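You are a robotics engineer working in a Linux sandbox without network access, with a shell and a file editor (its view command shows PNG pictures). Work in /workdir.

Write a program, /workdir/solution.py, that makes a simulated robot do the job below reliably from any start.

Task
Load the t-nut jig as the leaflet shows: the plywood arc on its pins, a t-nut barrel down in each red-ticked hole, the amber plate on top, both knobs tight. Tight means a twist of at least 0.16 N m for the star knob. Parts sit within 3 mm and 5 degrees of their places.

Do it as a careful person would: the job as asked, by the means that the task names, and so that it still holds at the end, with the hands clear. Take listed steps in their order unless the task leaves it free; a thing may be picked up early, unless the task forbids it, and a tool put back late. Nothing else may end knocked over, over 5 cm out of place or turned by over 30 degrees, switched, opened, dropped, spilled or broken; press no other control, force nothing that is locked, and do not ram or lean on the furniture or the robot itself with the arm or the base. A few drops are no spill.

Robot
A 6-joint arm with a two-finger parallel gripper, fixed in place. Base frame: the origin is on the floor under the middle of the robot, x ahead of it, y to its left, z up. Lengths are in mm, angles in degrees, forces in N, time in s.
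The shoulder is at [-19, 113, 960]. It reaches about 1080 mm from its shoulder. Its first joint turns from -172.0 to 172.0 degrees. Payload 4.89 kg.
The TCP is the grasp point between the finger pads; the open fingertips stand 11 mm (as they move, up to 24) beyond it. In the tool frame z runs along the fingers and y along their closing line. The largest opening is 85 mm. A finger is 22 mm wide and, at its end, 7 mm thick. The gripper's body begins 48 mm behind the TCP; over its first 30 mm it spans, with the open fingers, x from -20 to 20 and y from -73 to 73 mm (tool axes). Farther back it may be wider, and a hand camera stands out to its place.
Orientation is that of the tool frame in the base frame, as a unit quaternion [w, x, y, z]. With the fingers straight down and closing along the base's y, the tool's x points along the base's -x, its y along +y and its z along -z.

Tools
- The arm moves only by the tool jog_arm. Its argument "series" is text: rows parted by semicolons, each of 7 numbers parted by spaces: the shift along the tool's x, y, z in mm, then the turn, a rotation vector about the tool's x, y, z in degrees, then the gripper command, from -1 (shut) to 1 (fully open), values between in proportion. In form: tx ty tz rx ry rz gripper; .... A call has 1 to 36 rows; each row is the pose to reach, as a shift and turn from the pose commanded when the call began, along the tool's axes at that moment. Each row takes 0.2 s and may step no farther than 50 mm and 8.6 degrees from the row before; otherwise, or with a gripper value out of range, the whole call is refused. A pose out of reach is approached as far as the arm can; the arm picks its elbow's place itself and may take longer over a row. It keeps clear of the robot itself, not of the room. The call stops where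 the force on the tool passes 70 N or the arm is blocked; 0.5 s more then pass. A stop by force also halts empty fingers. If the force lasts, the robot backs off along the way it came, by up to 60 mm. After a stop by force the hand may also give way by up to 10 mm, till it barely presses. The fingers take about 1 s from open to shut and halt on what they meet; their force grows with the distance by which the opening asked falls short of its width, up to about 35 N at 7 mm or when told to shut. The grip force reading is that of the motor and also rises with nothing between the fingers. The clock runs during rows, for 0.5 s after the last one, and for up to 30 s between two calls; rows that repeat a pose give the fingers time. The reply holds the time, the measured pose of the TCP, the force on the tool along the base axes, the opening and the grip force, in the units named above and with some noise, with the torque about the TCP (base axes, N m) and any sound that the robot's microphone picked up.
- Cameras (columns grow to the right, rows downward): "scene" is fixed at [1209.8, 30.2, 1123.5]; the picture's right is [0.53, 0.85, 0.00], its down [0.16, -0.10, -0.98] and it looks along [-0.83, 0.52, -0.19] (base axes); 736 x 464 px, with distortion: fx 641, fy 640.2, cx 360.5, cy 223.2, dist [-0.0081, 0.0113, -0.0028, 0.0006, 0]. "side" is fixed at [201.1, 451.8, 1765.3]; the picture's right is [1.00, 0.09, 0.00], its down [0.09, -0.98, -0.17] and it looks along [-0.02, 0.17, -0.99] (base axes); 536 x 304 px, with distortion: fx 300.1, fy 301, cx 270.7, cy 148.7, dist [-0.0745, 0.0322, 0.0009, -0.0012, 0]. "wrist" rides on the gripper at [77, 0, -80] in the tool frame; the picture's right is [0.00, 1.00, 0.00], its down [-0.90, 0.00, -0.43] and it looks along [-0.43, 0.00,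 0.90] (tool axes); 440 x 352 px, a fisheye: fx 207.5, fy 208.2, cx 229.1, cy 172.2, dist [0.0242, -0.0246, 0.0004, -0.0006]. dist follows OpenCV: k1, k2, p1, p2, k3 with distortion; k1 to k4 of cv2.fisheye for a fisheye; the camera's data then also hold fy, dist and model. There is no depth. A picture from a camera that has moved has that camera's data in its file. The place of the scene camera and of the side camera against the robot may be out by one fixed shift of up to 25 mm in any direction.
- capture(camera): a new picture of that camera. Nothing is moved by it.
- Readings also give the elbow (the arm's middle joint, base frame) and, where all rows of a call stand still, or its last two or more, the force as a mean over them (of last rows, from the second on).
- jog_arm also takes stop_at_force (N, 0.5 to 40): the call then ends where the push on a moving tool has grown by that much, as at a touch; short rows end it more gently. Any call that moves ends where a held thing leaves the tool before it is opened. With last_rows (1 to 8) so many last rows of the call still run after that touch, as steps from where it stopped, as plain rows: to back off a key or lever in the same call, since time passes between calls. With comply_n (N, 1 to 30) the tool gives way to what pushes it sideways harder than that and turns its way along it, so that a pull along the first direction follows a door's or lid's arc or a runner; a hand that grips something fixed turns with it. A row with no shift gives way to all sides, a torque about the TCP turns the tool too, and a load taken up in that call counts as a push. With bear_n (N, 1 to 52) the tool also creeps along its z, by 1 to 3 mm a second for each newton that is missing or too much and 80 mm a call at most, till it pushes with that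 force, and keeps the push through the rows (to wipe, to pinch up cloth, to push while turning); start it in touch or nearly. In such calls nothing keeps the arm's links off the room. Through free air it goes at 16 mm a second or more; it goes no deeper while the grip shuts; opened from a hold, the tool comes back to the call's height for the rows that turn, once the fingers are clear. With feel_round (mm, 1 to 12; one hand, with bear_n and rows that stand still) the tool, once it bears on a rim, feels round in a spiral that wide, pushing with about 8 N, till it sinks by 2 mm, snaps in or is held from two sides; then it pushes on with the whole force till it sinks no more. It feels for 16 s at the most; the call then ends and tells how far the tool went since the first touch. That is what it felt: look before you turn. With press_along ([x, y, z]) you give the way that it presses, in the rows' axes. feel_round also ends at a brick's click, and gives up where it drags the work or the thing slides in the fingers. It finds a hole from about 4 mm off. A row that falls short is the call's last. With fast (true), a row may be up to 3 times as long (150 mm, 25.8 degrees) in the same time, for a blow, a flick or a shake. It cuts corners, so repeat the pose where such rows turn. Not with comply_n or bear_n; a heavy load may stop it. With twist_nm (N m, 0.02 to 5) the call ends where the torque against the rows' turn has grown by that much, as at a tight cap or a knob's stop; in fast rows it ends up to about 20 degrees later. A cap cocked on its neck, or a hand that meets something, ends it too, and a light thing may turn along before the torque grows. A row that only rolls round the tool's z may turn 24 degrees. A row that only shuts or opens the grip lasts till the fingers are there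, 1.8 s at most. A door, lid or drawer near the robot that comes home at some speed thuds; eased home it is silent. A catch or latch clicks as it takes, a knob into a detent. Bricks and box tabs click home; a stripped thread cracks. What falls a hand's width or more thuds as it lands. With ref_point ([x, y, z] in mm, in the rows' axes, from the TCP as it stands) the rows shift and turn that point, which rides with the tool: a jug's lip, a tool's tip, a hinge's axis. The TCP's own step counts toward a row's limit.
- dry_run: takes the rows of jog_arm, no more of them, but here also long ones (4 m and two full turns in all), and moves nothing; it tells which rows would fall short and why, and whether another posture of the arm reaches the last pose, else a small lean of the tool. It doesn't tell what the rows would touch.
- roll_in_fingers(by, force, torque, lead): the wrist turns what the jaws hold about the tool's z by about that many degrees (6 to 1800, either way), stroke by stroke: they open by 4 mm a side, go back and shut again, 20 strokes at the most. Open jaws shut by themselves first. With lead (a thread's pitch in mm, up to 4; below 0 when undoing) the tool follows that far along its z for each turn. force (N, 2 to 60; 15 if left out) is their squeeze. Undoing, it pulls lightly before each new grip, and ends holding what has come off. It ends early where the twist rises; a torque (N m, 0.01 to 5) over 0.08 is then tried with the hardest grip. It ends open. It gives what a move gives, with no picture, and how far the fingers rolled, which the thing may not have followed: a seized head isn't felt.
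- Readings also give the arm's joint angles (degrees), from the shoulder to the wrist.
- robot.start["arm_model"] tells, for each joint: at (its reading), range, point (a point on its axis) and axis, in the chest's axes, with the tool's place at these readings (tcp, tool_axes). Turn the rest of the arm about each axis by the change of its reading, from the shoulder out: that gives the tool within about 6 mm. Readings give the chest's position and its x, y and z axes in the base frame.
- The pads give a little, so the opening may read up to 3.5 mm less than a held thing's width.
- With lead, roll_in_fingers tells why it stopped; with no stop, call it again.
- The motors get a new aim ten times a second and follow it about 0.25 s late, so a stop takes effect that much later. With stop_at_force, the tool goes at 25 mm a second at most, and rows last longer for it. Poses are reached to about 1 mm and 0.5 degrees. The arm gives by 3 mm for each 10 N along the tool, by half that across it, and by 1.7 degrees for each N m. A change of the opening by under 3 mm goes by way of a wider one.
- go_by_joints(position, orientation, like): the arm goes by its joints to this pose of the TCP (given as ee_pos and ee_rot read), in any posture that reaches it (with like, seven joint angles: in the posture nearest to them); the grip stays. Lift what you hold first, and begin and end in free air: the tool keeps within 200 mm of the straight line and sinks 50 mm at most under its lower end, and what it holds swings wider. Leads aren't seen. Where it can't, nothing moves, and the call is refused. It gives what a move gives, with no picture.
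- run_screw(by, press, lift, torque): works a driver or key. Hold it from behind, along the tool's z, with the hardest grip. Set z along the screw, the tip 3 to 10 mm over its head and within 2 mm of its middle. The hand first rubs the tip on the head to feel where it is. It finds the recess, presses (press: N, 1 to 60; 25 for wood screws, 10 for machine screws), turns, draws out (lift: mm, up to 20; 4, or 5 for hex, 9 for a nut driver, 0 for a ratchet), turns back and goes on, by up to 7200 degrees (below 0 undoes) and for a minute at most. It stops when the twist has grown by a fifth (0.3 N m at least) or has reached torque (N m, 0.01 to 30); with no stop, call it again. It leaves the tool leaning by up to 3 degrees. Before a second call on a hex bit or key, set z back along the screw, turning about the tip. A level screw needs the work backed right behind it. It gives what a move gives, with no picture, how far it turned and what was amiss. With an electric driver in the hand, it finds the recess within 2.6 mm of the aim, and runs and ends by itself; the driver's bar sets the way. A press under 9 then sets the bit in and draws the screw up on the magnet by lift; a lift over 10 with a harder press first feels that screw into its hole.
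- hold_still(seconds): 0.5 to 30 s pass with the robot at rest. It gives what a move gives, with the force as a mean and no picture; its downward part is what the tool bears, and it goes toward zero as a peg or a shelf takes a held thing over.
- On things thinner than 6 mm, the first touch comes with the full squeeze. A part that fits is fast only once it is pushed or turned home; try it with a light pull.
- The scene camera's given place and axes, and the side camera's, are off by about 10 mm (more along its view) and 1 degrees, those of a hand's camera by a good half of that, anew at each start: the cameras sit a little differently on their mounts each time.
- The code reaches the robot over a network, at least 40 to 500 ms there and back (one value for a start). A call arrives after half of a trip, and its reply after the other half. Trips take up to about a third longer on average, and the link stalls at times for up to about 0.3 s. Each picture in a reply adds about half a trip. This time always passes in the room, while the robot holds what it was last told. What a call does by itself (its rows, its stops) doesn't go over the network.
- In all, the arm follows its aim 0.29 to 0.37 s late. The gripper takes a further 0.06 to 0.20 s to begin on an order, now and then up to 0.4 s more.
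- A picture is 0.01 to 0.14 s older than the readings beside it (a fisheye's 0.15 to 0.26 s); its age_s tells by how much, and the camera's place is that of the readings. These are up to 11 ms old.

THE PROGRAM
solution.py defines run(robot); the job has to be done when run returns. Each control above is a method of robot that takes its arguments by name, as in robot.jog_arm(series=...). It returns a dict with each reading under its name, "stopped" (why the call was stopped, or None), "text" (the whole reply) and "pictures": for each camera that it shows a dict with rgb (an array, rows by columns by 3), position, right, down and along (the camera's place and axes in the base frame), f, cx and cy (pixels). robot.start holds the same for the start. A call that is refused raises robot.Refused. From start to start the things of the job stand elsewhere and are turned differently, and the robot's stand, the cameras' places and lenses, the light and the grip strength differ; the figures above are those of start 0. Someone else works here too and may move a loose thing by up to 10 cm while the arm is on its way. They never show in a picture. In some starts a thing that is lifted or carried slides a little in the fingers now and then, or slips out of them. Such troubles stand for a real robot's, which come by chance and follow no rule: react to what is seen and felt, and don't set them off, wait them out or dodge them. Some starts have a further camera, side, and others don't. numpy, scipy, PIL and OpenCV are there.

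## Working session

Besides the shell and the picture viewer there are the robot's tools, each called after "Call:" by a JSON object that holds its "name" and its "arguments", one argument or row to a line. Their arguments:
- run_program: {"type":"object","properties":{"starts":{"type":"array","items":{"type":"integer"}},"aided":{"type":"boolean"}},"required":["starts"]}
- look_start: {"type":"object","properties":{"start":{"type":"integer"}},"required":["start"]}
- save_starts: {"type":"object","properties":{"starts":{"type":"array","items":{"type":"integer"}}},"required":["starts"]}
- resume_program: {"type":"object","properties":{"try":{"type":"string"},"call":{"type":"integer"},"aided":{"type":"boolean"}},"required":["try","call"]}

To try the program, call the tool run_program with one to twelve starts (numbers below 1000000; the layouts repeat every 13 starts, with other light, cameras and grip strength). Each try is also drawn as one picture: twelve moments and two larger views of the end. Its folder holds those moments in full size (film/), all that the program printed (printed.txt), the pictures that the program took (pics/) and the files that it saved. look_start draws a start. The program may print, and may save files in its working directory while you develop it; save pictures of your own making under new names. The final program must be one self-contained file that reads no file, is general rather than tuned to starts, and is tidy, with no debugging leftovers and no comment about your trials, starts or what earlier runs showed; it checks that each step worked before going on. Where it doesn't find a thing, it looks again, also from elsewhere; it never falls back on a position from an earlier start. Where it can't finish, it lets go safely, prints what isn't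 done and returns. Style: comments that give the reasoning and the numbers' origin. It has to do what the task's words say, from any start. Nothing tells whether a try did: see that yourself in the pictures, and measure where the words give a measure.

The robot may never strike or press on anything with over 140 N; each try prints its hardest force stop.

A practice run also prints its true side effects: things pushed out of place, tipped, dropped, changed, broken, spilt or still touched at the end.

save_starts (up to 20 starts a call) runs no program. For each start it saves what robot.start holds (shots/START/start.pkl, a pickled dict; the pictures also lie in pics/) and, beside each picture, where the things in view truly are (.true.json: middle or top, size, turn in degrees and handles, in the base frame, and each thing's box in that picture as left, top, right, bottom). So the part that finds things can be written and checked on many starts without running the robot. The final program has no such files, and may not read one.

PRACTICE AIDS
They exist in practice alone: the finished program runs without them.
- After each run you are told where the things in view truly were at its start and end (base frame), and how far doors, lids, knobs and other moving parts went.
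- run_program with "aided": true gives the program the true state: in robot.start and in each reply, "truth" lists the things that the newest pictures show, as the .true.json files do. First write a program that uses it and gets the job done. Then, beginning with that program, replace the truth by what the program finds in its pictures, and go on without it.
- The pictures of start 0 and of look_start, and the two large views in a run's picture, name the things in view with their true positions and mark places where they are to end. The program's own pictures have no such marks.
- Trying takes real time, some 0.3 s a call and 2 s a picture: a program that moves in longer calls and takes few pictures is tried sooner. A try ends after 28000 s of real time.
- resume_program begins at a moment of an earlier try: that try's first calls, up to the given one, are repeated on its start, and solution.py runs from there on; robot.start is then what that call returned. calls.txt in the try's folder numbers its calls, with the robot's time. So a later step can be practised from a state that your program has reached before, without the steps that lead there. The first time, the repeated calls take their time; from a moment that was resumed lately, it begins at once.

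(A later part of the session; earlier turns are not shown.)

```bash
cd /workdir; cat parts/20_view.py parts/30_jig.py parts/40_fit.py
```

```text
# ------------------------------------------------------------------------------------------------ pictures

class Pose:
    """A frame: its origin and axes in the robot's base frame."""

    def __init__(self, origin, axes=None):
        self.origin = np.array(origin, float)
        self.axes = np.eye(3) if axes is None else axes

    @property
    def yaw(self):
        return heading(self.axes[:, 0])

    def __call__(self, points):
        return np.asarray(points, float) @ self.axes.T + self.origin

    def local(self, points):
        return (np.asarray(points, float) - self.origin) @ self.axes

    def times(self, other):
        return Pose(self(other.origin), self.axes @ other.axes)

    def inverse(self):
        return Pose(-self.origin @ self.axes, self.axes.T)

    def nudged(self, change):
        """Shifted by change[:3] (mm) and turned by change[3:] (degrees), along its own axes."""
        return Pose(self(change[:3]), self.axes @ from_rotvec(change[3:]))


def level(origin, yaw):
    return Pose(origin, turn('z', yaw))


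class View:
    """A picture with its camera. Colours are read as logarithms, so that light and colour cast only add to them."""

    def __init__(self, picture, mount=np.zeros(6)):
        u, _, vt = np.linalg.svd(np.column_stack([picture['right'], picture['down'], picture['along']]))
        self.given = Pose(picture['position'], u @ vt)
        self.camera = self.given.nudged(mount)
        self.focal = np.array([picture['f'], picture.get('fy', picture['f'])])
        self.centre = np.array([picture['cx'], picture['cy']])
        self.dist = np.r_[picture.get('dist', []), np.zeros(5)]
        self.fisheye = picture.get('model') == 'fisheye'
        self.rgb = np.asarray(picture['rgb'])[..., :3].astype(np.float32)
        rows, columns = np.indices(self.rgb.shape[:2])
        self.usable = np.ones(self.rgb.shape[:2], np.float32)
        self.crests, self.known_edges = None, []
        if self.fisheye:    # its image circle ends about 1.08 focal lengths from the middle
            self.usable[np.hypot(columns - self.centre[0], rows - self.centre[1]) > 1.03 * self.focal[0]] = 0

    def project(self, points):
        q, k = self.camera.local(points), self.dist
        if self.fisheye:
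            r = np.hypot(q[..., 0], q[..., 1]) + 1e-9
            angle = np.minimum(np.arctan2(r, q[..., 2]), 1.5)
            a = angle ** 2
            bent = angle * (1 + a * (k[0] + a * (k[1] + a * (k[2] + a * k[3]))))
            return q[..., :2] * (bent / r)[..., None] * self.focal + self.centre
        depth = np.maximum(q[..., 2], 1.0)
        x, y = np.clip(q[..., 0] / depth, -1.5, 1.5), np.clip(q[..., 1] / depth, -1.5, 1.5)
        a = x * x + y * y
        gain = 1 + a * (k[0] + a * (k[1] + a * k[4]))
        return np.stack([x * gain + 2 * k[2] * x * y + k[3] * (a + 2 * x * x),
                         y * gain + 2 * k[3] * x * y + k[2] * (a + 2 * y * y)], -1) * self.focal + self.centre

    def sample(self, points):
        """The colours at which these points appear, and whether they are in sight."""
        pixels = self.project(points)
        return np.log(pick(self.rgb, pixels) + 8), pick(self.usable, pixels) > 0.99

    def edges(self, pixels):
        """The sharp edges at these pixels: cos and sin of twice the direction across them, about 1 long if clear."""
        if self.crests is None:
            self.crests = self.find_crests()
        return pick(self.crests, 2 * pixels + 0.5)

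    def find_crests(self):
        """The picture's edges at twice its size. They are thinned to their crests, so that a faint one counts nearly
        like a strong one, and a soft shadow not. Those that run along a known edge are left out."""
        fine = np.log(np.maximum(cv2.resize(self.rgb, None, fx=2, fy=2, interpolation=cv2.INTER_CUBIC), 0) + 8)
        dy, dx = np.gradient(cv2.GaussianBlur(fine, None, 1.3), 0.5, axis=(0, 1))
        cos, sin = (dx * dx - dy * dy).mean(axis=2), 2 * (dx * dy).mean(axis=2)
        steep, angle = np.hypot(cos, sin) ** 0.5, np.arctan2(sin, cos)
        here = np.moveaxis(np.indices(steep.shape, np.float32)[::-1], 0, -1)
        across = np.stack([np.cos(angle / 2), np.sin(angle / 2)], -1)
        beside = {k: pick(steep, here + k * across) for k in (-4, -1, 1, 4)}
        rise = np.maximum(steep - (beside[-4] + beside[4]) / 2 - 0.005, 0)      # grain makes up to 0.005 a pixel
        crest = (steep >= beside[-1]) & (steep > beside[1]) & (cv2.resize(self.usable, None, fx=2, fy=2) > 0.99)
        along = np.zeros_like(across)
        for outline in self.known_edges:
            pixels = 2 * self.project(outline) + 0.5
            for a, b in zip(pixels, np.roll(pixels, 1, axis=0)):
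                cv2.line(along, np.int32(a), np.int32(b), unit(heading(b - a))[:2], 12)
        crest &= ~along.any(axis=-1) | (np.abs((along * across).sum(axis=-1)) > np.sin(np.radians(12)))
        weight = crest * rise / (rise + 0.012)
        field = np.stack([weight * np.cos(angle), weight * np.sin(angle)], -1)
        return cv2.GaussianBlur(field, None, 1.8) * 4.5     # the blur lowers a line to 1 / 4.5

    def hide(self, points, margin=1):
        """Marks the outline of a convex body as out of sight. The fisheye bends its edges, hence their middles."""
        points = np.vstack([points, [(a + b) / 2 for a, b in itertools.combinations(points, 2)]])
        outline = cv2.convexHull(np.round(self.project(points)).astype(np.int32))
        cv2.fillPoly(self.usable, [outline], 0)
        cv2.polylines(self.usable, [outline], True, 0, 2 * margin + 1)


def pick(image, pixels):
    """The image's values at an array of pixel places, zero outside it."""
    flat = pixels.reshape(-1, 2).astype(np.float32)
    padded = np.vstack([flat, np.zeros((512 - len(flat) % 512, 2), np.float32)]).reshape(-1, 512, 2)
    values = cv2.remap(image, padded, None, cv2.INTER_LINEAR)
    return values.reshape((-1,) + image.shape[2:])[:len(flat)].reshape(pixels.shape[:-1] + image.shape[2:])


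def warmth(colour):
    return colour[..., 0] - colour[..., 2]


def redness(colour):
    return colour[..., 0] - colour[..., 1]


def greenness(colour):
    return colour[..., 1] - (colour[..., 0] + colour[..., 2]) / 2


def ramp(value, low, high):
    return np.clip((value - low) / (high - low), 0, 1)


class Grid:
    """A raster in the x-y plane of a frame; rows run along y."""

    def __init__(self, frame, xs, ys, cell):
        self.frame, self.cell, self.low = frame, cell, np.array([xs[0], ys[0]], float)
        self.x, self.y = np.meshgrid(np.arange(xs[0], xs[1] + cell / 2, cell), np.arange(ys[0], ys[1] + cell / 2, cell))

    def points(self, z=0.0):
        return self.frame(np.stack([self.x, self.y, np.full(self.x.shape, z)], -1))

    def place(self, row, column, z=0.0):
        return self.frame([*(self.low + self.cell * np.array([column, row])), z])

    def cells(self, points):
        """Column and row of these points."""
        return (self.frame.local(points)[..., :2] - self.low) / self.cell

    def mask(self, outline, grow=0.0):
        mask = np.zeros(self.x.shape, np.uint8)
        corners = [np.round(self.cells(outline) * 16).astype(np.int32)]
        cv2.fillPoly(mask, corners, 1, shift=4)
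        if grow > 0:
            cv2.polylines(mask, corners, True, 1, int(round(2 * grow / self.cell)), shift=4)
        return mask > 0

    def match(self, image, outline, period, rim=10.0, step=4.0):
        """Where a shape stands out most from the rim round it: the contrast and the shape's pose."""
        reach = self.cell * np.ceil((np.linalg.norm(outline[:, :2], axis=1).max() + rim) / self.cell)
        stencil = Grid(Pose([0, 0, 0]), (-reach, reach), (-reach, reach), self.cell)
        best = (-np.inf, None)
        for yaw in np.arange(0, period, step):
            turned = level([0, 0, 0], yaw)(outline)
            inside = stencil.mask(turned)
            around = stencil.mask(turned, rim) & ~inside
            kernel = (inside / inside.sum() - around / around.sum()).astype(np.float32)
            contrast = cv2.filter2D(image.astype(np.float32), -1, kernel, borderType=cv2.BORDER_REPLICATE)
            row, column = np.unravel_index(contrast.argmax(), contrast.shape)
            if contrast[row, column] > best[0]:
                best = (float(contrast[row, column]), level(self.place(row, column), self.frame.yaw + yaw))
        return best


def disc(radius):
    """A round stencil; the radius is in cells."""
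    size = 2 * int(round(radius)) + 1
    return cv2.getStructuringElement(cv2.MORPH_ELLIPSE, (size, size))


def grown(mask, radius):
    return cv2.dilate(mask.astype(np.uint8), disc(radius)) > 0


def opened(mask, radius):
    return cv2.morphologyEx(mask.astype(np.uint8), cv2.MORPH_OPEN, disc(radius)) > 0


def rectangle(size):
    return np.array([[-1, -1, 0], [1, -1, 0], [1, 1, 0], [-1, 1, 0]]) * np.r_[size, 0] / 2


def circle(radius, count=24, z=0.0):
    return np.array([radius * unit(angle) + z * UP for angle in np.arange(count) * 360 / count])


def arc_outline(count=25):
    angles = np.linspace(-ARC_HALF_ANGLE, ARC_HALF_ANGLE, count)
    return np.array([ARC_CENTRE + r * unit(90 - side * a) for r, side in zip(ARC_RADII, (1, -1)) for a in angles])


def rim(outline, spacing):
    """Points along an outline."""
    sides = zip(outline, np.roll(outline, -1, axis=0))
    return np.vstack([np.linspace(a, b, int(apart(a, b) / spacing) + 1, endpoint=False) for a, b in sides])


def corners(box):
    return np.array(list(itertools.product(*box)), float)


def spot(view, pose, radius, measure, reach):
    """The middle of a round spot that lies in a frame's x-y plane near its origin, and how far it stands out.

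    The spot is where `measure` is high. Its own shading must not pull the middle aside, so the measure is cut off
    at about half of the spot's contrast before the centroid is taken. Returns (None, 0) when out of sight."""
    span = reach + radius + 4
    grid = Grid(pose, (-span, span), (-span, span), 0.4)
    colour, seen = view.sample(grid.points())
    value = measure(colour)
    offsets = np.arange(-int((radius + 3.6) / grid.cell), int((radius + 3.6) / grid.cell) + 1) * grid.cell
    r = np.hypot(*np.meshgrid(offsets, offsets))
    disc, ring = r < radius - 0.5, (r > radius + 1.2) & (r < radius + 3.6)
    contrast = cv2.filter2D(value, -1, (disc / disc.sum() - ring / ring.sum()).astype(np.float32))
    whole = cv2.filter2D((~seen).astype(np.float32), -1, (r < radius + 2.5).astype(np.float32)) < 0.5
    contrast[~whole | (np.hypot(grid.x, grid.y) > reach)] = 0
    best = np.unravel_index(contrast.argmax(), contrast.shape)
    if contrast[best] <= 0:
        return None, 0.0
    x, y = grid.x[best], grid.y[best]
    for _ in range(3):
        r = np.hypot(grid.x - x, grid.y - y)
        ground = np.median(value[seen & (r > radius + 1.2) & (r < radius + 3.6)])
        weight = ramp(value - ground, 0.2 * contrast[best], 0.6 * contrast[best]) * ramp(radius + 2.2 - r, 0, 1) + 1e-9
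        x, y = (weight * grid.x).sum() / weight.sum(), (weight * grid.y).sum() / weight.sum()
    return pose([x, y, 0]), float(contrast[best])


# ------------------------------------------------------------------------------------------------ finding the jig

def spot_base(view, around, reach, cell):
    """The best match for the jig's base in a picture: the largest step in redness on the bench is its red-brown top."""
    grid = Grid(Pose(at_height(around, BENCH_GUESS + BASE_TOP)), (-reach, reach), (-reach, reach), cell)
    colour, seen = view.sample(grid.points())
    if not seen.any():
        return 0.0, None
    red = redness(colour) - np.median(redness(colour)[seen])
    return grid.match(np.clip(red * seen, -0.3, 0.6), rectangle(BASE_SIZE), 180, rim=20, step=cell)


def find_screws(view, jig, reach):
    """The base's grey screw heads in a picture, as (place on the jig, pixel) pairs."""
    found = []
    for screw in SCREWS:
        middle, contrast = spot(view, Pose(jig(screw), jig.axes), SCREW_RADIUS, lambda colour: -redness(colour), reach)
        if contrast > 0.12:
            found.append((screw, view.project(middle)))
    return found


def fit_mount(views, sightings, jig, mount):
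    """The camera's true seat on the hand and the jig's pose that explain all sightings, and their errors in pixels."""
    def errors(values):
        pose = level(values[:3], values[3])
        rows = []
        for view, found in zip(views, sightings):
            view.camera = view.given.nudged(values[4:])
            rows += [view.project(pose(screw)) - pixel for screw, pixel in found]
        return np.array(rows)

    def misfit(values):
        # A sighting is good to 0.2 px. The mount is known to 8 mm and 0.7 degrees, the bench's height to about 15 mm.
        prior = np.r_[values[4:7] / 8, values[7:] / 0.7, (values[2] - BENCH_GUESS) / 15]
        return np.r_[errors(values).ravel() / 0.2, prior]

    values = least_squares(misfit, np.r_[jig.origin, jig.yaw, mount], loss='soft_l1', f_scale=1.5).x
    return level(values[:3], values[3]), values[4:], np.linalg.norm(errors(values), axis=1)


def face_studs(views, jig):
    """The base's outline and screws are the same after a half turn; the steel of its pins and studs tells which way."""
    steel = np.vstack([PINS - 4 * UP, STUDS - 10 * UP, STUDS - 25 * UP])
    poses = [jig, level(jig.origin, jig.yaw + 180)]
    reds = []
    for pose in poses:
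        samples = [view.sample(pose(steel)) for view in views]
        reds.append(np.mean(np.concatenate([redness(colour)[seen] for colour, seen in samples])))
    return poses[int(np.argmin(reds))]


class Eye:
    """The hand camera."""

    def __init__(self, arm):
        self.arm, self.mount, self.calibrated = arm, np.zeros(6), False

    def look(self):
        self.arm.rest()         # a picture is up to 0.26 s older than its readings
        view = View(self.arm.call('capture', camera='wrist')['pictures']['wrist'], self.mount)
        view.tool = Pose(self.arm.tcp, self.arm.axes)
        for box in hand_boxes(min(self.arm.width, 85.0)):
            view.hide(view.tool(corners(box)), 2 if self.calibrated else 14)
        return view

    def look_from(self, place, axes):
        """A picture with the camera at this place, or as much nearer to the robot as the arm's reach asks."""
        inward = -unit(heading(place))
        for retreat in range(0, 300, 20):
            tcp = place - axes @ CAMERA + retreat * inward
            if self.arm.path(tcp, axes) is not None:
                break
        self.arm.move(tcp, axes)
        return self.look()

    def find_jig(self):
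        """The jig's pose. The start's pictures say where to look first; after that the hand sweeps round the robot."""
        arm, pictures = self.arm, self.arm.robot.start['pictures']
        guesses = (spot_base(View(pictures[name]), arm.chest, 1100, 6)[1] for name in ('side', 'scene') if name in pictures)
        ahead = heading(arm.tcp)
< truncated lines 322-354 >
...eight, keeps its place and size when seen from elsewhere.
                contrast, pose = spot_base(views[0], jig.origin, 220, 2.5)
                if contrast < 0.2 or apart(pose.origin, jig.origin) > 50:
                    raise Trouble('what looked like the base does not keep its place')
                jig = level(at_height(pose.origin, jig.origin[2]), jig.yaw + wrap(pose.yaw - jig.yaw, 180))
            sightings.append(find_screws(views[-1], jig, 9 if len(views) < 3 else 15))
            if sum(map(len, sightings)) < 2 * len(views):
                raise Trouble('the base shows no screws')
            jig, mount, errors = fit_mount(views, sightings, jig, mount)
        jig, mount, errors = fit_mount(views, [find_screws(view, jig, 2) for view in views], jig, mount)
        if len(errors) < 14 or np.median(errors) > 0.6:
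            raise Trouble('the screws do not fit the base')
        self.mount, self.calibrated = mount, True
        return face_studs(views, jig)


# ------------------------------------------------------------------------------------------------ measuring a part
# A sighting says: the part's point p lies level with the seen place q along the direction m. An edge gives one
# sighting, a hole two. The part's pose is then the one that fits all sightings from all pictures.

def directions(vectors):
    return vectors / np.linalg.norm(vectors, axis=-1, keepdims=True)


def adjust(pose, expected, slack, sightings):
    """The pose that fits the sightings, and their errors in mm. `slack` is how far (mm and degrees, along the part's
    own axes) it may be from the expected pose."""
    points, places, normals, is_edge = (np.concatenate(column) for column in zip(*sightings))

    def errors(values):
        # Blur moves every edge the same little way inward or outward; the last value takes that up.
        return ((expected.nudged(values[:6])(points) - places) * normals).sum(axis=1) + values[6] * is_edge

    def misfit(values):
        scaled = errors(values) / 0.3
        return np.r_[np.sign(scaled) * np.sqrt(np.log1p(scaled ** 2)), values / np.r_[slack, 0.3]]

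    change = expected.inverse().times(pose)
    values = least_squares(misfit, np.r_[change.origin, rotvec(change.axes), 0.0]).x
    return expected.nudged(values[:6]), errors(values)


def sight_edges(view, pose, points, normals, step_of, reach):
    """Sightings of the strongest edge within reach of each of these points; `step_of` rates a change of colour."""
    places, outward = pose(points), normals @ pose.axes.T
    offsets = np.arange(-reach - 1.2, reach + 1.3, 0.2)
    colour, seen = view.sample(places[:, None] + offsets[:, None] * outward[:, None])
    slope = ndimage.gaussian_filter1d(colour, 3.0, axis=1, order=1) / 0.2
    best = step_of(slope)[:, 6:-6].argmax(axis=1) + 6
    found = places + offsets[best, None] * outward
    across = directions(np.cross(np.cross(pose.axes[:, 2], outward), found - view.camera.origin))
    across *= np.sign((across * outward).sum(axis=1))[:, None]
    # Grain alone makes slopes of up to 0.015 a mm. A best place at the end of the search is no edge either.
    good = (step_of(slope)[np.arange(len(best)), best] > 0.025) & (best > 6) & (best < len(offsets) - 7)
    visible = seen.all(axis=1)
    good &= visible
    return (points[good], found[good], across[good], np.ones(good.sum())), int(visible.sum())


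def silhouette(view, pose, outline, normals, low, high):
    """The outline of a prism as a camera sees it: the farther edge of sides that face it, else the nearer."""
    camera = pose.local(view.camera.origin)
    facing = ((camera - outline) * normals).sum(axis=1) > 0
    return outline + np.where(facing == (camera[2] > low), low, high)[:, None] * UP, normals


def trace(views, pose, contour, step_of, slack, reaches):
    """Fits a part's contour to the edges in the pictures. Returns its pose and the share of the contour that fits."""
    expected, share = pose, 0.0
    for reach in reaches:
        results = [sight_edges(view, pose, *contour(view, pose), step_of, reach) for view in views]
        visible = sum(count for _, count in results)
        if sum(len(sightings[0]) for sightings, _ in results) < 10:
            return pose, 0.0
        pose, errors = adjust(pose, expected, slack, [sightings for sightings, _ in results])
        share = (np.abs(errors) < 0.6).sum() / visible
    return pose, share


def arc_contour(view, pose):
    points = arc_outline(40)
    ends = [np.linspace(points[k - 1], points[k], 12)[1:-1] for k in (0, 40)]
    points = np.vstack([ends[0], points[:40], ends[1], points[40:]])
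    return points + ARC_THICK * UP, directions(np.cross(UP, np.roll(points, -1, axis=0) - np.roll(points, 1, axis=0))) * -1


def fit_arc(views, pose, slack, reaches):
    """The arc's pose from its holes, and the share of the holes in sight that fit it.

    From farther off than half their spacing, holes get mixed up; there the light top's outline leads the way.
    The holes are sought in the red channel, where the ticks beside them hardly show."""
    expected, share = pose, 0.0
    if reaches[0] > 6:
        pose = trace(views, pose, arc_contour, lambda slope: -slope.mean(axis=-1), slack, reaches)[0]
    for reach in (4.0, 2.0):
        sightings, visible = [], 0
        for view, hole in itertools.product(views, ARC_HOLES):
            middle, contrast = spot(view, Pose(pose(hole), pose.axes), HOLE_RADIUS, lambda colour: -colour[..., 0], reach)
            visible += middle is not None
            if contrast > 0.2:
                ray = directions(middle - view.camera.origin)
                across = directions(np.cross(ray, pose.axes[:, 0]))
                sightings.append((np.array([hole] * 2), np.array([middle] * 2), np.array([across, np.cross(ray, across)]), np.zeros(2)))
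        if len(sightings) < 6:
            return pose, 0.0
        pose, errors = adjust(pose, expected, slack, sightings)
        share = (np.hypot(errors[::2], errors[1::2]) < 0.7).sum() / visible
    return pose, share


def ticked_holes(views, arc):
    """The holes with a red line on either side. The lines run along the arc, out to 18 mm from the hole."""
    ticked = []
    for hole, angle in zip(NUT_HOLES, HOLE_ANGLES):
        line = hole + np.outer([-15, -12, -9, 9, 12, 15], unit(-angle))
        steps = []
        for view in views:
            (on, seen), (outer, _), (inner, _) = (view.sample(arc(line + side * unit(90 - angle))) for side in (0, 4.5, -4.5))
            steps += list((redness(on) - np.minimum(redness(outer), redness(inner)))[seen])
        if steps and np.median(steps) > 0.15:
            ticked.append(hole)
    return ticked


def plate_contour(view, pose):
    (length, width), points, normals = PLATE_SIZE, [], []
    for side in (-1, 1):
        points += [(x, side * width / 2, 0) for x in np.linspace(-length / 2 + 5, length / 2 - 5, 33)]
        points += [(side * length / 2, y, 0) for y in np.linspace(-width / 2 + 4, width / 2 - 4, 14)]
        normals += [(0, side, 0)] * 33 + [(side, 0, 0)] * 14
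    return silhouette(view, pose, np.array(points, float), np.array(normals, float), 0.0, PLATE_THICK - 1.0)


def fit_plate(views, pose, slack, reaches):
    """Whatever lies under the amber plate looks warmer through it."""
    return trace(views, pose, plate_contour, lambda slope: -warmth(slope), slack, reaches)


def knob_contour(view, pose):
    angles = np.radians(np.arange(0, 360, 7.5))
    radial = np.stack([np.cos(angles), np.sin(angles), 0 * angles], 1)
    radii, lobes = 15.6 + 1.6 * np.cos(6 * angles), 6 * 1.6 * np.sin(6 * angles)
    normals = directions(radial * radii[:, None] + np.cross(UP, radial) * lobes[:, None])
    return silhouette(view, pose, radial * radii[:, None], normals, KNOB_HEIGHT - 12.5, KNOB_HEIGHT - 1.5)


def fit_knob(views, pose, slack, reaches):
    """The black head has a sheen, but is poorer in blue than the bench, and poorer in red than the jig. Which of the
    two lies behind it, and its lobes' turn, are found by trial."""
    fits = [trace(views, pose.nudged([0, 0, 0, 0, 0, yaw]), knob_contour, lambda slope: slope[..., channel], slack, reaches)
            for channel in (0, 2) for yaw in (0, 20, 40)]
    return max(fits, key=lambda fit: fit[1])


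def any_step(slope):
    return np.linalg.norm(slope, axis=-1) / np.sqrt(3)


def flange_contour(view, pose):
    radial = circle(1.0, 36)
    edge, normals = silhouette(view, pose, FLANGE_RADIUS * radial, radial, NUT_HEIGHT - FLANGE_THICK, NUT_HEIGHT)
    return np.vstack([edge, circle(BORE_RADIUS, 18, NUT_HEIGHT)]), np.vstack([normals, -circle(1.0, 18)])


def fit_flange(views, pose, slack, reaches):
    """A nut that shows its flange's face. Steel mirrors the room, so its edges may step either way."""
    return trace(views, pose, flange_contour, any_step, slack, reaches)


def stem_edges(camera, radius, length, head_radius):
    """What a camera at this place (in the part's frame) sees of a stem: points 2 mm apart, and their tangents."""
    ring = circle(1.0, int(3 * radius))
    end = ring[ring @ camera > 0] if camera[2] > length else ring
    side = directions(np.cross(UP, camera))
    flanks = [k * radius * side + z * UP for k in (-1, 1) for z in np.arange(1.0, length - 3, 2.0)]
    points, tangents = np.vstack([flanks, radius * end]), np.vstack([np.tile(UP, (len(flanks), 1)), np.cross(UP, end)])
    crossing = points + (length - points[:, 2:]) / (camera[2] - points[:, 2:]) * (camera - points)
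    visible = (camera[2] < length) | (np.hypot(crossing[:, 0], crossing[:, 1]) > head_radius)
    return points[visible], tangents[visible]


def on_edges(view, pose, shifts, points, tangents):
    """For each shift of a part, the length in mm of these 2 mm pieces of its contour that lies on edges in a picture."""
    lengths = 2.0 * np.linalg.norm(np.cross(tangents, directions(pose.local(view.camera.origin))), axis=1)
    dx, dy = directions(view.project(pose(points + 0.1 * tangents)) - view.project(pose(points))).T
    edges = view.edges(view.project(pose(points) + shifts[:, None]))
    return (edges[..., 0] * (dy * dy - dx * dx) - edges[..., 1] * 2 * dx * dy) @ lengths


def nut_scores(views, pose, shifts):
    """For each shift of a nut at this pose, how many mm of its contour a picture shows on average."""
    ring, bore, total = circle(1.0, 34), circle(1.0, 12), 0.0
    for view in views:
        camera = pose.local(view.camera.origin)
        flange = on_edges(view, pose, shifts, FLANGE_RADIUS * ring + (NUT_HEIGHT - FLANGE_THICK / 2) * UP, np.cross(UP, ring))
        # Seen from its side, both halves of the flange's rim fall on one line, which must not count twice.
        total += flange * (0.5 + 0.5 * ramp(abs(directions(camera - NUT_HEIGHT * UP)[2]), 0.05, 0.3))
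        total += on_edges(view, pose, shifts, *stem_edges(camera, BARREL_RADIUS, NUT_HEIGHT, FLANGE_RADIUS))
        if camera[2] > NUT_HEIGHT:
            total += on_edges(view, pose, shifts, BORE_RADIUS * bore + NUT_HEIGHT * UP, np.cross(UP, bore))
    return total / len(views)


def knob_scores(views, pose, shifts):
    """The same for a knob, with its lobes turned as fits best."""
    heads, hub = np.zeros((6, len(shifts))), 0.0
    for view in views:
        hub += on_edges(view, pose, shifts, *stem_edges(pose.local(view.camera.origin), HUB_RADIUS, KNOB_HEIGHT / 2, 16.0))
        for k in range(6):
            turned = pose.nudged([0, 0, 0, 0, 0, 10 * k])
            points, normals = knob_contour(view, turned)
            heads[k] += on_edges(view, turned, shifts, points, np.cross(UP, normals))
    return (heads.max(axis=0) + hub) / len(views)


class Ground:
    """What a small part can come to lie on. For each cell of a raster: the topmost surface's number and its height
    over the bench. `tops` are the outlines of the flat surfaces, each covering those before it."""

    def __init__(self, grid, tops):
        self.grid, self.floor = grid, grid.frame.origin[2]
        self.layers, self.heights, cells = np.zeros(grid.x.shape, int), np.zeros(grid.x.shape, np.float32), grid.points()
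        for layer, top in enumerate(tops, 1):
            inside = grid.mask(top)
            plane = np.linalg.lstsq(np.c_[top[:, :2], np.ones(len(top))], top[:, 2] - self.floor, rcond=None)[0]
            self.layers[inside], self.heights[inside] = layer, cells[inside][:, :2] @ plane[:2] + plane[2]
        # Outlines are known to 3 mm. A part that only touches a wall must not be taken to lie on it.
        self.firm = cv2.erode(self.heights, disc(3 / grid.cell))

    def near(self, place, radius):
        return self.heights[self.grid.mask(place + circle(radius))]

    def lifts(self, points, shifts):
        """For each level shift of a body with these points, how far it must rise to rest on the ground."""
        return (pick(self.firm, self.grid.cells(points + shifts[:, None])) + self.floor - points[:, 2]).max(axis=1)


def resting(shape, place, tilt, bearing):
    """A round part with its middle over `place` and its lowest point level with it, its stem tilted to this bearing."""
    axes = turn('z', bearing) @ turn('y', -tilt)
    return Pose(place - at_height(axes[:, 2] * shape[:, 2].max() / 2, (shape @ axes[2]).min()), axes)


def fit_resting(views, shape, tilts, scores, place, ground, uneven):
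    """The pose of a round part within 10 mm of a place on the bench, and its score.

    On level ground it rests at one of its tilts. On uneven ground it may lean on something, or stand on a stud."""
    offsets = np.arange(-10, 10.1, 1.25)
    flat, trials = np.array([(x, y, 0) for x in offsets for y in offsets if np.hypot(x, y) <= 10]), []
    for tilt in set(tilts) | set((20, 40, 85, 115, 150) if uneven else ()):
        for bearing in range(0, 360, 15) if tilt % 180 else [0]:
            pose = resting(shape, place, tilt, bearing)
            shifts = flat + np.outer(ground.lifts(pose(shape), flat), UP)
            if uneven and not tilt:
                shifts = np.vstack([shifts + lift * UP for lift in (0, THREAD / 2, THREAD)])
            found = scores(views, pose, shifts)
            x, y, z = shifts[found.argmax()]
            trials.append((found.max(), np.array([x, y, bearing / 8, z, tilt / 8])))    # 8 degrees weigh like a mm
    fits, count = [], 5 if uneven else 3
    for _, start in sorted(trials, key=lambda trial: -trial[0])[:count + 2]:
        def pose_of(free):
            x, y, bearing, z, tilt = start + np.r_[np.clip(free, -3, 3), np.zeros(5 - count)]
            return resting(shape, place + [x, y, z], 8 * tilt, 8 * bearing)

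        options = {'initial_simplex': 0.7 * np.eye(count + 1, count, -1), 'xatol': 0.05, 'fatol': 0.05, 'maxfev': 200}
        best = minimize(lambda free: -scores(views, pose_of(free), np.zeros((1, 3)))[0], np.zeros(count),
                        method='Nelder-Mead', options=options)
        fits.append((pose_of(best.x), -best.fun))
    return max(fits, key=lambda fit: fit[1])
```

```bash
cd /workdir; sed -n 75,129p parts/30_jig.py; cat parts/50_survey.py parts/55_things.py
```

```text
                break
        self.arm.move(tcp, axes)
        return self.look()

    def find_jig(self):
        """The jig's pose. The start's pictures say where to look first; after that the hand sweeps round the robot."""
        arm, pictures = self.arm, self.arm.robot.start['pictures']
        guesses = (spot_base(View(pictures[name]), arm.chest, 1100, 6)[1] for name in ('side', 'scene') if name in pictures)
        ahead = heading(arm.tcp)
        sweep = (800 * unit(ahead + swing) for swing in (0, 35, -35, 70, -70, 105, -105, 140, -140))
        for place in itertools.chain((guess.origin for guess in guesses if guess is not None), sweep):
            try:
                self.swing_to(heading(place))
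                contrast, pose = spot_base(self.look(), 750 * unit(heading(place)), 450, 5)
                if contrast > 0.2:
                    return self.calibrate(level(pose.origin - BASE_TOP * UP, pose.yaw))
            except Trouble as trouble:
                print('The jig is not there:', trouble)
        raise Trouble('the jig was not found')

    def swing_to(self, bearing):
        """Takes the hand round the robot, high over everything on the bench, to look outward at this bearing."""
        arm = self.arm
        arm.move(at_height(arm.aim, HIGH), opening=85.0)
        now = heading(arm.aim)
        for between in np.linspace(now, bearing, int(abs(bearing - now) / 30) + 2)[1:]:
            arm.move(at_height(640 * unit(between), HIGH), hand_pose(between + 180))

    def calibrate(self, jig):
        """Measures the jig's pose and the camera's seat from the base's four screws.

        Opposite yaws show the seat's sideways error, leans its error in height, and different heights its tilt."""
        if jig.axes[:, 1] @ jig.origin < 0:
            jig = level(jig.origin, jig.yaw + 180)
        stands = [((0, -130, 380), -90, 0), ((0, -60, 290), -90, 0), ((0, -40, 230), -90, 25), ((0, -170, 200), -90, -25),
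                  ((-70, -20, 200), 180, 0), ((90, -20, 200), 180, 20), ((70, -20, 200), 0, 0), ((-90, -20, 200), 0, 20)]
        views, sightings, mount = [], [], np.zeros(6)
        for place, yaw, lean in stands:
            views.append(self.look_from(jig(place), hand_pose(jig.yaw + yaw, lean)))
            views[-1].camera = views[-1].given.nudged(mount)
            if len(views) == 1:
                # Only the real base, at the bench's height, keeps its place and size when seen from elsewhere.
                contrast, pose = spot_base(views[0], jig.origin, 220, 2.5)
                if contrast < 0.2 or apart(pose.origin, jig.origin) > 50:
                    raise Trouble('what looked like the base does not keep its place')
                jig = level(at_height(pose.origin, jig.origin[2]), jig.yaw + wrap(pose.yaw - jig.yaw, 180))
            sightings.append(find_screws(views[-1], jig, 9 if len(views) < 3 else 15))
            if sum(map(len, sightings)) < 2 * len(views):
                raise Trouble('the base shows no screws')
            jig, mount, errors = fit_mount(views, sightings, jig, mount)
        jig, mount, errors = fit_mount(views, [find_screws(view, jig, 2) for view in views], jig, mount)
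        if len(errors) < 14 or np.median(errors) > 0.6:
            raise Trouble('the screws do not fit the base')
        self.mount, self.calibrated = mount, True
        return face_studs(views, jig)


# ------------------------------------------------------------------------------------------------ surveying the bench

class Survey:
    """The bench as seen from above, blended from several pictures, and the places where parts seem to lie.

    Colours count from the blue bench's own. In warmth, steel, the knobs and the leaflets lie about 0.25 above it,
    and wood and amber 0.45 or more."""

    def __init__(self, views, jig):
        self.views, self.jig = views, jig
        self.grid = grid = Grid(jig, (-420, 600), (-330, 300), 1.5)
        mosaic = self.blend(10.0)
        self.seen = mosaic.any(axis=-1)
        middle = (np.abs(grid.x) < 330) & (grid.y > -250) & (grid.y < 100) & self.seen
        self.bench_warmth = np.percentile(warmth(mosaic)[middle], 35)
        plain = greenness(mosaic) < np.median(greenness(mosaic)[middle]) + 0.1
        self.bare = opened(self.seen & plain & (self.warm(mosaic) < 0.15), 3)
        self.bench_colour = np.median(mosaic[middle & self.bare], axis=0)
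        wide = opened(self.bare, 10)
        self.on_bench = (grid.x > grid.x[wide].min() - 10) & (grid.y > grid.y[wide].min() - 10)   # with its wooden edge

    def warm(self, colour):
        return warmth(colour) - self.bench_warmth

    def blend(self, z, measure=None):
        """The pictures' colours at this height, or what `measure` makes of each; near, steep pictures count most."""
        points, total, weights = self.grid.points(z), 0.0, 1e-12
        for view in self.views:
            colour, seen = view.sample(points)
            ray = view.camera.origin - points
            weight = (seen * (300 * ray[..., 2] / (ray ** 2).sum(axis=-1)) ** 4).astype(np.float32)[..., None]
            total += weight * (colour if measure is None else measure(view, points, colour, seen)[..., None])
            weights += weight
        return total / weights

    def outside(self, outlines):
        return ~np.any([self.grid.mask(outline, 3) for outline in outlines], axis=0)

    def shape(self, measure, heights, outline, period, weights):
        """The best match for a slab at any of these heights, as its pose on the bench; cells count by their weights."""
        coarse = Grid(self.jig, self.grid.x[0, [0, -1]], self.grid.y[[0, -1], 0], 2 * self.grid.cell)
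        middle = (outline.min(axis=0) + outline.max(axis=0)) / 2
        images = (cv2.GaussianBlur((measure(self.blend(z)) * weights).astype(np.float32), None, 1.0) for z in heights)
        matches = (coarse.match(image[::2, ::2], outline - middle, period, rim=8, step=3) for image in images)
        pose = max(matches, key=lambda match: match[0])[1]
        return Pose(pose(-middle), pose.axes)

    def arc(self, heights, weights):
        """The arc is the one part that is both warm and much lighter than the bench."""
        def measure(colour):
            return ramp(self.warm(colour), 0.2, 0.4) * ramp((colour - self.bench_colour).mean(axis=-1), 0.05, 0.25)

        return self.shape(measure, heights, arc_outline(), 360, weights)

    def plate(self, heights, weights, woods):
        """The plate is warm on the bench. Over wood, whose outlines are given, it is the yellower."""
        def measure(colour):
            yellowness = (colour - self.bench_colour) @ [0, 1, -1]
            return np.where(self.outside(woods), ramp(self.warm(colour), 0.12, 0.35), ramp(yellowness, 0.38, 0.48))

        return self.shape(measure, heights, rectangle(PLATE_SIZE), 180, weights)

    def board(self, taken):
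        """The wooden board beside the jig."""
        weights = self.on_bench & self.outside(taken)
        return self.shape(lambda colour: ramp(self.warm(colour), 0.12, 0.35), [10], rectangle(BOARD_SIZE), 180, weights)

    def peaks(self, image, least, spacing):
        image, found = image.copy(), []
        while image.max() > least and len(found) < 12:
            row, column = np.unravel_index(image.argmax(), image.shape)
            found.append((self.grid.place(row, column), float(image[row, column])))
            image[np.hypot(self.grid.x - self.grid.x[row, column], self.grid.y - self.grid.y[row, column]) < spacing] = 0
        return found

    def density(self, image, radius):
        stencil = disc(radius / self.grid.cell).astype(np.float32)
        return cv2.filter2D(image.astype(np.float32), -1, stencil / stencil.sum())

    def knobs(self, allowed, ground):
        """Dark discs, warmer than a shadow on the bench but less warm than wood."""
        colour = self.blend(ground.heights + KNOB_HEIGHT - 6)
        warm = self.warm(colour)
        dark = ramp(self.bench_colour[2] - colour[..., 2], 0.3, 0.55) * ramp(warm, 0.06, 0.14) * ramp(warm, 0.6, 0.45)
        return [place for place, _ in self.peaks(self.density(dark * allowed * colour.any(axis=-1), 13), 0.55, 30)]

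    def nuts(self, allowed, ground):
        """On the bench, spots full of fine edges: a tipped nut mirrors the bench and shows by little else. A nut
        gives 0.23 or more, a slab's rim about 0.2. On a slab, spots that are less warm than the rest of it."""
        cell, radius = self.grid.cell, FLANGE_RADIUS + 1.5

        def edginess(view, points, colour, seen):
            # Wood is warm over longer stretches than a nut that mirrors a lamp.
            warm, stretch = self.warm(colour) > 0.42, np.ones((1, int(32 / cell)), bool)
            wood = ndimage.binary_opening(warm, stretch) | ndimage.binary_opening(warm, stretch.T)
            usable = allowed & (ground.layers == 0) & seen & ~grown(wood, 3 / cell)
            edges = np.linalg.norm(view.edges(view.project(points)), axis=-1) * usable
            return self.density(edges, radius) / np.sqrt(np.maximum(self.density(usable, radius), 0.5))

        on_bench = self.peaks(cv2.GaussianBlur(self.blend(10.0, edginess), None, 2.0), 0.12, 21)
        colour, cool = self.blend(ground.heights + 8), np.zeros(allowed.shape)
        inner = allowed & colour.any(axis=-1) & ~grown(ground.layers == 0, 4 / cell)
        for layer in np.unique(ground.layers[inner]):
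            slab = inner & (ground.layers == layer)
            warm = self.warm(colour[slab])
            cool[slab] = ramp(warm / max(np.median(warm), 0.1), 0.88, 0.62)
        clear = sum(score > 0.22 for _, score in on_bench)
        on_slabs = self.peaks(self.density(cool, FLANGE_RADIUS - 2), 0.22, 18)[:5]
        return [place for place, _ in on_bench[:clear] + on_slabs + on_bench[clear:]]

    def other_heights(self, taken):
        """How high the things that are no part of the job may stand, cell by cell.

        A leaflet leans back by 30 degrees, so it rises by 1.8 mm for each mm behind its foot. The same slope, from a
        20 mm edge on all sides, covers a board with what stands on it."""
        grid, cell = self.grid, self.grid.cell
        strange = ~self.bare & self.on_bench & self.seen
        for outline in taken:
            strange &= ~grid.mask(outline, 10)
        other = grown(opened(strange, 23 / cell), 9 / cell) & strange       # what is wider than a knob, corners and all
        heights = other * (20 + 1.8 * cell * ndimage.distance_transform_edt(other))
        behind = np.maximum.accumulate(opened(other & (grid.y > 90), 15 / cell), axis=0)
        return np.minimum(np.maximum(heights, behind * (10 + 1.8 * cell * np.cumsum(behind, axis=0))), HIGH - BENCH_GUESS - 70)


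# ------------------------------------------------------------------------------------------------ the parts

def slab_points(outline, top):
    """Points on a slab: 5 mm apart on its top and 2.5 mm along its rims."""
    low, high = outline.min(axis=0), outline.max(axis=0)
    grid = Grid(Pose([0, 0, 0]), (low[0], high[0]), (low[1], high[1]), 5.0)
    inside = grid.points(top)[ndimage.binary_erosion(grid.mask(outline))]
    return np.vstack([inside, rim(outline, 2.5), rim(outline, 2.5) + top * UP])


def rings(*sizes):
    return np.vstack([circle(radius, int(2.5 * radius), z) for radius, z in sizes])


def upright_lean(axis):
    """The hand's lean at which a held part stands upright; `axis` is the part's z in the tool frame."""
    return float(np.degrees(np.arctan2(axis[0], -axis[2])))


class Part:
    """A part of the kit, and the pose at which it was last seen. Each kind has
    number       how many the kit holds;
    shape        points on it;
    sights       the points to aim the camera at, one for each picture;
    span         what the fingers read across it;
    depth        how far the fingertips go past the point that they hold;
    entry        how far above its seat it first meets the pins, the hole or the studs;
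    turns        the turns about its z that leave it the same;
    leans        by how many degrees it may lean as it goes into its seat, for the sake of reach;
    noise        by how many mm a fit from one side may be out;
    least_share  how much of its contour fits in one picture, at the least, where it really is;
    least_score  the same for a search in several pictures."""

    def __init__(self, pose):
        self.pose, self.score = pose, 0.0
        self.seated = False
        self.plain = False      # whether it clearly lies right side up on the bench

    @property
    def points(self):
        return self.pose(self.shape)

    @property
    def middle(self):
        return self.pose((self.shape.min(axis=0) + self.shape.max(axis=0)) / 2)

    @property
    def bottom(self):
        return self.points[:, 2].min()

    @property
    def top(self):
        return self.pose(self.outline + self.shape[:, 2].max() * UP)

    @property
    def surfaces(self):
        """The outlines of what another part can lie on."""
        return [self.top] if self.seated or isinstance(self, Slab) else []

    @property
    def tilt(self):
        return float(np.degrees(np.arccos(np.clip(self.pose.axes[2, 2], -1, 1))))

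    def pinch(self, point, axes, width, depth, aside=0.0):
        """The tool pose that has this point of the part between the pads, `depth` mm from the fingertips."""
        return Pose(self.pose(point) - axes @ [aside, 0, finger_reach(width) - depth], axes)

    def difference(self, a, b):
        points = np.vstack([self.sights, np.zeros(3)])
        return float(np.linalg.norm(a(points) - b(points), axis=1).max())

    def at(self, seat):
        turned = (seat.nudged([0, 0, 0, 0, 0, yaw]) for yaw in self.turns)
        return min(self.difference(self.pose, pose) for pose in turned) < self.noise + 1.5

    def strayed(self, views, pose, slack):
        """The pose that the pictures show near this one and its distance in mm; (None, inf) if they show none."""
        found, share = self.fit(views, pose, slack, (4.0, 2.0, 1.3))
        return (found, self.difference(found, pose)) if share > self.least_share else (None, np.inf)


class Slab(Part):
    """A long, flat part. However it lies, the pads square it to themselves."""

    leans, least_score, askew = (0,), 0.52, False

    def locate(self, views, ground):
        """Measures the part near its pose, and returns whether it is there. It may lie aslant, as high as the studs."""
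        flat = level(at_height(self.pose.origin, ground.floor), self.pose.yaw)
        fits = [self.fit(views, self.pose, FREE, (16.0, 10.0, 6.0, 3.0, 1.5))]
        if fits[0][1] < 0.85:
            starts = [flat.nudged([0, 0, z, roll, 0, 0]) for z in range(0, 61, 15) for roll in (-25, 0, 25)]
            fits += [self.fit(views, start, FREE, (10.0, 6.0, 3.0, 1.5)) for start in starts]
        self.pose, self.score = max(fits, key=lambda fit: fit[1])
        self.plain = self.tilt < 2.5 and self.pose.origin[2] < ground.floor + 2.5
        if self.plain:
            flat = level(at_height(self.pose.origin, ground.floor), self.pose.yaw)
            self.pose, self.score = self.fit(views, flat, FLAT, (3.0, 1.5))
        return self.score > self.least_score

    def grasps(self):
        """Across the part, as (penalty, tool pose, opening); the fingertips end 2 to 3 mm over its underside."""
        for (penalty, point, yaw), margin, shallow in itertools.product(self.holds(), (13, 7), (0, 3)):
            tool = self.pinch(point, self.pose.axes @ hand_pose(yaw), self.span, self.depth - shallow)
            yield penalty + (13 - margin) / 3 + 2 * shallow, tool, self.span + margin

    def ready(self, held):
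        """Whether the part, held so, can go to its seat. The pose of one that lay aslant is too unsure."""
        return self.plain


class Arc(Slab):
    name, number, turns = 'plywood arc', 1, [0]
    span, depth, entry, noise, least_share = 62.0, 5.0, 12.0, 0.6, 0.6
    outline = arc_outline()
    shape, sights = slab_points(outline, ARC_THICK), [(x, 5, ARC_THICK) for x in (-50, 50, 50, -50)]
    fit = staticmethod(fit_arc)

    @property
    def surfaces(self):
        return [self.top] + [self.pose(hole + circle(HOLE_RADIUS, z=-Nut.entry)) for hole in NUT_HOLES]

    @staticmethod
    def holds():
        """The flat pads bridge the hollow side, which puts their middle 1.5 mm inside the arc's."""
        for angle, flip in itertools.product(range(-30, 31, 5), (0, 180)):
            point = ARC_CENTRE + (np.mean(ARC_RADII) - 1.5) * unit(90 - angle) + ARC_THICK / 2 * UP
            yield abs(angle) / 8, point, flip - angle


class Plate(Slab):
    name, number, turns = 'amber plate', 1, [0, 180]
    span, depth, entry, noise, least_share = 58.0, 3.0, 18.5, 2.5, 0.4
    outline = rectangle(PLATE_SIZE)
    shape, sights = slab_points(outline, PLATE_THICK), [(x, 0, PLATE_THICK) for x in (-90, 90, 90, -90)]
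    fit = staticmethod(fit_plate)

    @staticmethod
    def holds():
        """Best is 30 mm toward the camera's side: from there the camera sees the plate's end."""
        for along, flip in itertools.product(range(-60, 81, 10), (0, 180)):
            yield abs(along - 30) / 20, along * unit(flip) + PLATE_THICK / 2 * UP, flip


class Round(Part):
    """A head on a stem. Each kind has the `tilts` at which it can rest on the bench, a `sure_score` that other
    things' edges hardly ever reach, and a `plain_score` that only an upright one does."""

    turns, leans = range(0, 360, 15), (0, 2, 4)

    @property
    def askew(self):
        return self.tilt > 8

    def locate(self, views, ground):
        """Measures the part near its pose, and returns whether it is there."""
        place = at_height(self.middle, ground.floor)
        uneven = ground.near(place, self.span / 2 + 4).max() > 0
        self.pose, self.score = fit_resting(views, self.shape, self.tilts, self.scores, place, ground, uneven)
        if not self.askew:
            slack = (2, 2, 3 if uneven else 0.2, 0.1, 0.1, 20)
            self.pose = self.fit(views, level(self.pose.origin, 0), slack, (2.0, 1.2))[0]
        self.plain = not self.askew and self.score > self.plain_score and self.bottom < ground.floor + 2
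        return self.score > self.least_score

    def strayed(self, views, pose, slack):
        if pose.axes[2, 2] > 0.95:
            return super().strayed(views, pose, slack)
        shifts = np.vstack([circle(radius, 12) for radius in (0.5, 1.0, 2.0, 3.0)])
        scores = self.scores(views, pose, shifts) * (1 - np.linalg.norm(shifts, axis=1) / 40)
        if scores.max() < 0.4 * self.least_score:
            return None, np.inf
        shift = shifts[scores.argmax()]
        return Pose(pose.origin + shift, pose.axes), np.linalg.norm(shift)

    def grasps(self):
        """As (penalty, tool pose, opening). A leaning hand reaches farther, and a change of lean rights a part; either
        way the part must then be set down and taken again."""
        holds = itertools.chain(self.stem_holds() if self.tilt > 160 else self.head_holds(), self.plucks())
        for (penalty, tool, width), margin in itertools.product(holds, (12, 7, 4)):
            yield penalty + (12 - margin) / 3, tool, width + margin

    def ready(self, held):
        """Whether the part, held so, can go to its seat: it must stand upright in an upright hand."""
        return not self.askew and abs(upright_lean(held.axes[:, 2])) < 5

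    def head_holds(self):
        """Across the head, from a lean that leaves room for the change that rights the part."""
        axis = self.pose.axes[:, 2]
        yaws = heading(axis) + np.array([0, 180]) if self.askew else range(0, 360, 15)
        for yaw, lean in itertools.product(yaws, range(-40, 41, 10)):
            axes = hand_pose(yaw, lean)
            needed = upright_lean(axes.T @ axis)
            lacking = abs(needed - np.clip(needed, *LEANS))
            penalty = 7 * (abs(needed) > 8) + (abs(needed) + abs(lean)) / 20 + lacking / 3
            for aside, shallow in itertools.product((0, -4, 4), (0, 2)):
                tool = self.pinch(self.head, axes, self.span, self.depth - shallow, aside)
                yield penalty + abs(aside) / 2 + 2 * shallow, tool, self.span

    def stem_holds(self):
        """A part that stands on its head is taken by the last 6 mm of its stem, which are clear of a nut's prongs, with
        the pads' lower corner. From a lean of 60 degrees or more, the hand can then stand it on its rim."""
        for yaw, lean in itertools.product(range(0, 360, 15), (65, 60, 30, 0)):
            tool = self.pinch((0, 0, 6), hand_pose(yaw, lean), self.stem_width, 0.0, -11.0 * np.sign(lean))
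            yield (65 - lean) / 3, Pose(tool.origin + unit(yaw), tool.axes), self.stem_width

    def plucks(self):
        """The last resort for a part that is hemmed in: the pads' end or corner pinches whatever it can get at. The
        farther the pads reach past what they meet first, and the more squarely opposite they meet it, the better."""
        for yaw, lean in itertools.product(range(0, 360, 15), (0, 30)):
            axes = hand_pose(yaw, lean)
            points = (self.points - self.middle) @ axes
            for aside, past in itertools.product(range(-15, 16, 5), range(-6, 7, 3)):
                inside = np.minimum(11 - np.abs(points[:, 0] - aside), past - points[:, 2])
                met, bites = points[inside > 0], inside[inside > 0]
                if len(met) < 2 or np.ptp(met[:, 1]) < self.stem_width - 1:
                    continue
                sides = [np.abs(met[:, 1] - end) < 0.7 for end in (met[:, 1].min(), met[:, 1].max())]
                bite = min(bites[side].max() for side in sides)
                left, right = (met[side].mean(axis=0) for side in sides)
                if bite > 2:
                    middle, skew = (left[1] + right[1]) / 2, np.linalg.norm((left - right)[[0, 2]])
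                    tcp = self.middle + axes @ [aside, middle, past - finger_reach(np.ptp(met[:, 1]))]
                    width = 2 * np.abs(points[points[:, 2] < past + 3, 1] - middle).max()
                    yield 34 - 2 * min(bite, 6) + skew + lean / 15, Pose(tcp, axes), width


class Knob(Round):
    name, number, tilts = 'star knob', 2, (0, 54, 90, 180)
    span, stem_width, depth, entry = 2 * KNOB_RADIUS, 2 * HUB_RADIUS, 6.0, 0.0
    noise, least_share, least_score, sure_score, plain_score = 1.25, 0.4, 30, 45, 55
    head, outline = (0, 0, KNOB_HEIGHT - 6.5), circle(KNOB_RADIUS)
    shape = rings((KNOB_RADIUS, KNOB_HEIGHT), (11, KNOB_HEIGHT), (5, KNOB_HEIGHT), (KNOB_RADIUS, KNOB_HEIGHT / 2),
                  (HUB_RADIUS, KNOB_HEIGHT / 4), (HUB_RADIUS, 0))
    sights = [head] * 2
    fit, scores = staticmethod(fit_knob), staticmethod(knob_scores)

    def ready(self, held):
        """To be turned, a knob must also be on the wrist's axis."""
        return super().ready(held) and abs(held(self.head)[0]) < 2


class Nut(Round):
    name, number, tilts = 't-nut', 6, (0, 63, 180)
    span, stem_width, depth, entry = 2 * FLANGE_RADIUS, 2 * BARREL_RADIUS, 4.5, 6.7
    noise, least_share, least_score, sure_score, plain_score = 2.0, 0.3, 15, 19, 35
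    head, outline = (0, 0, NUT_HEIGHT - FLANGE_THICK / 2), circle(FLANGE_RADIUS)
    shape = rings((FLANGE_RADIUS, NUT_HEIGHT), (FLANGE_RADIUS, NUT_HEIGHT - FLANGE_THICK), (5, NUT_HEIGHT),
                  *((BARREL_RADIUS, z) for z in (0, 2.5, 5, 7.5)))
    sights = [(0, 0, NUT_HEIGHT - 4)] * 2
    fit, scores = staticmethod(fit_flange), staticmethod(nut_scores)
```

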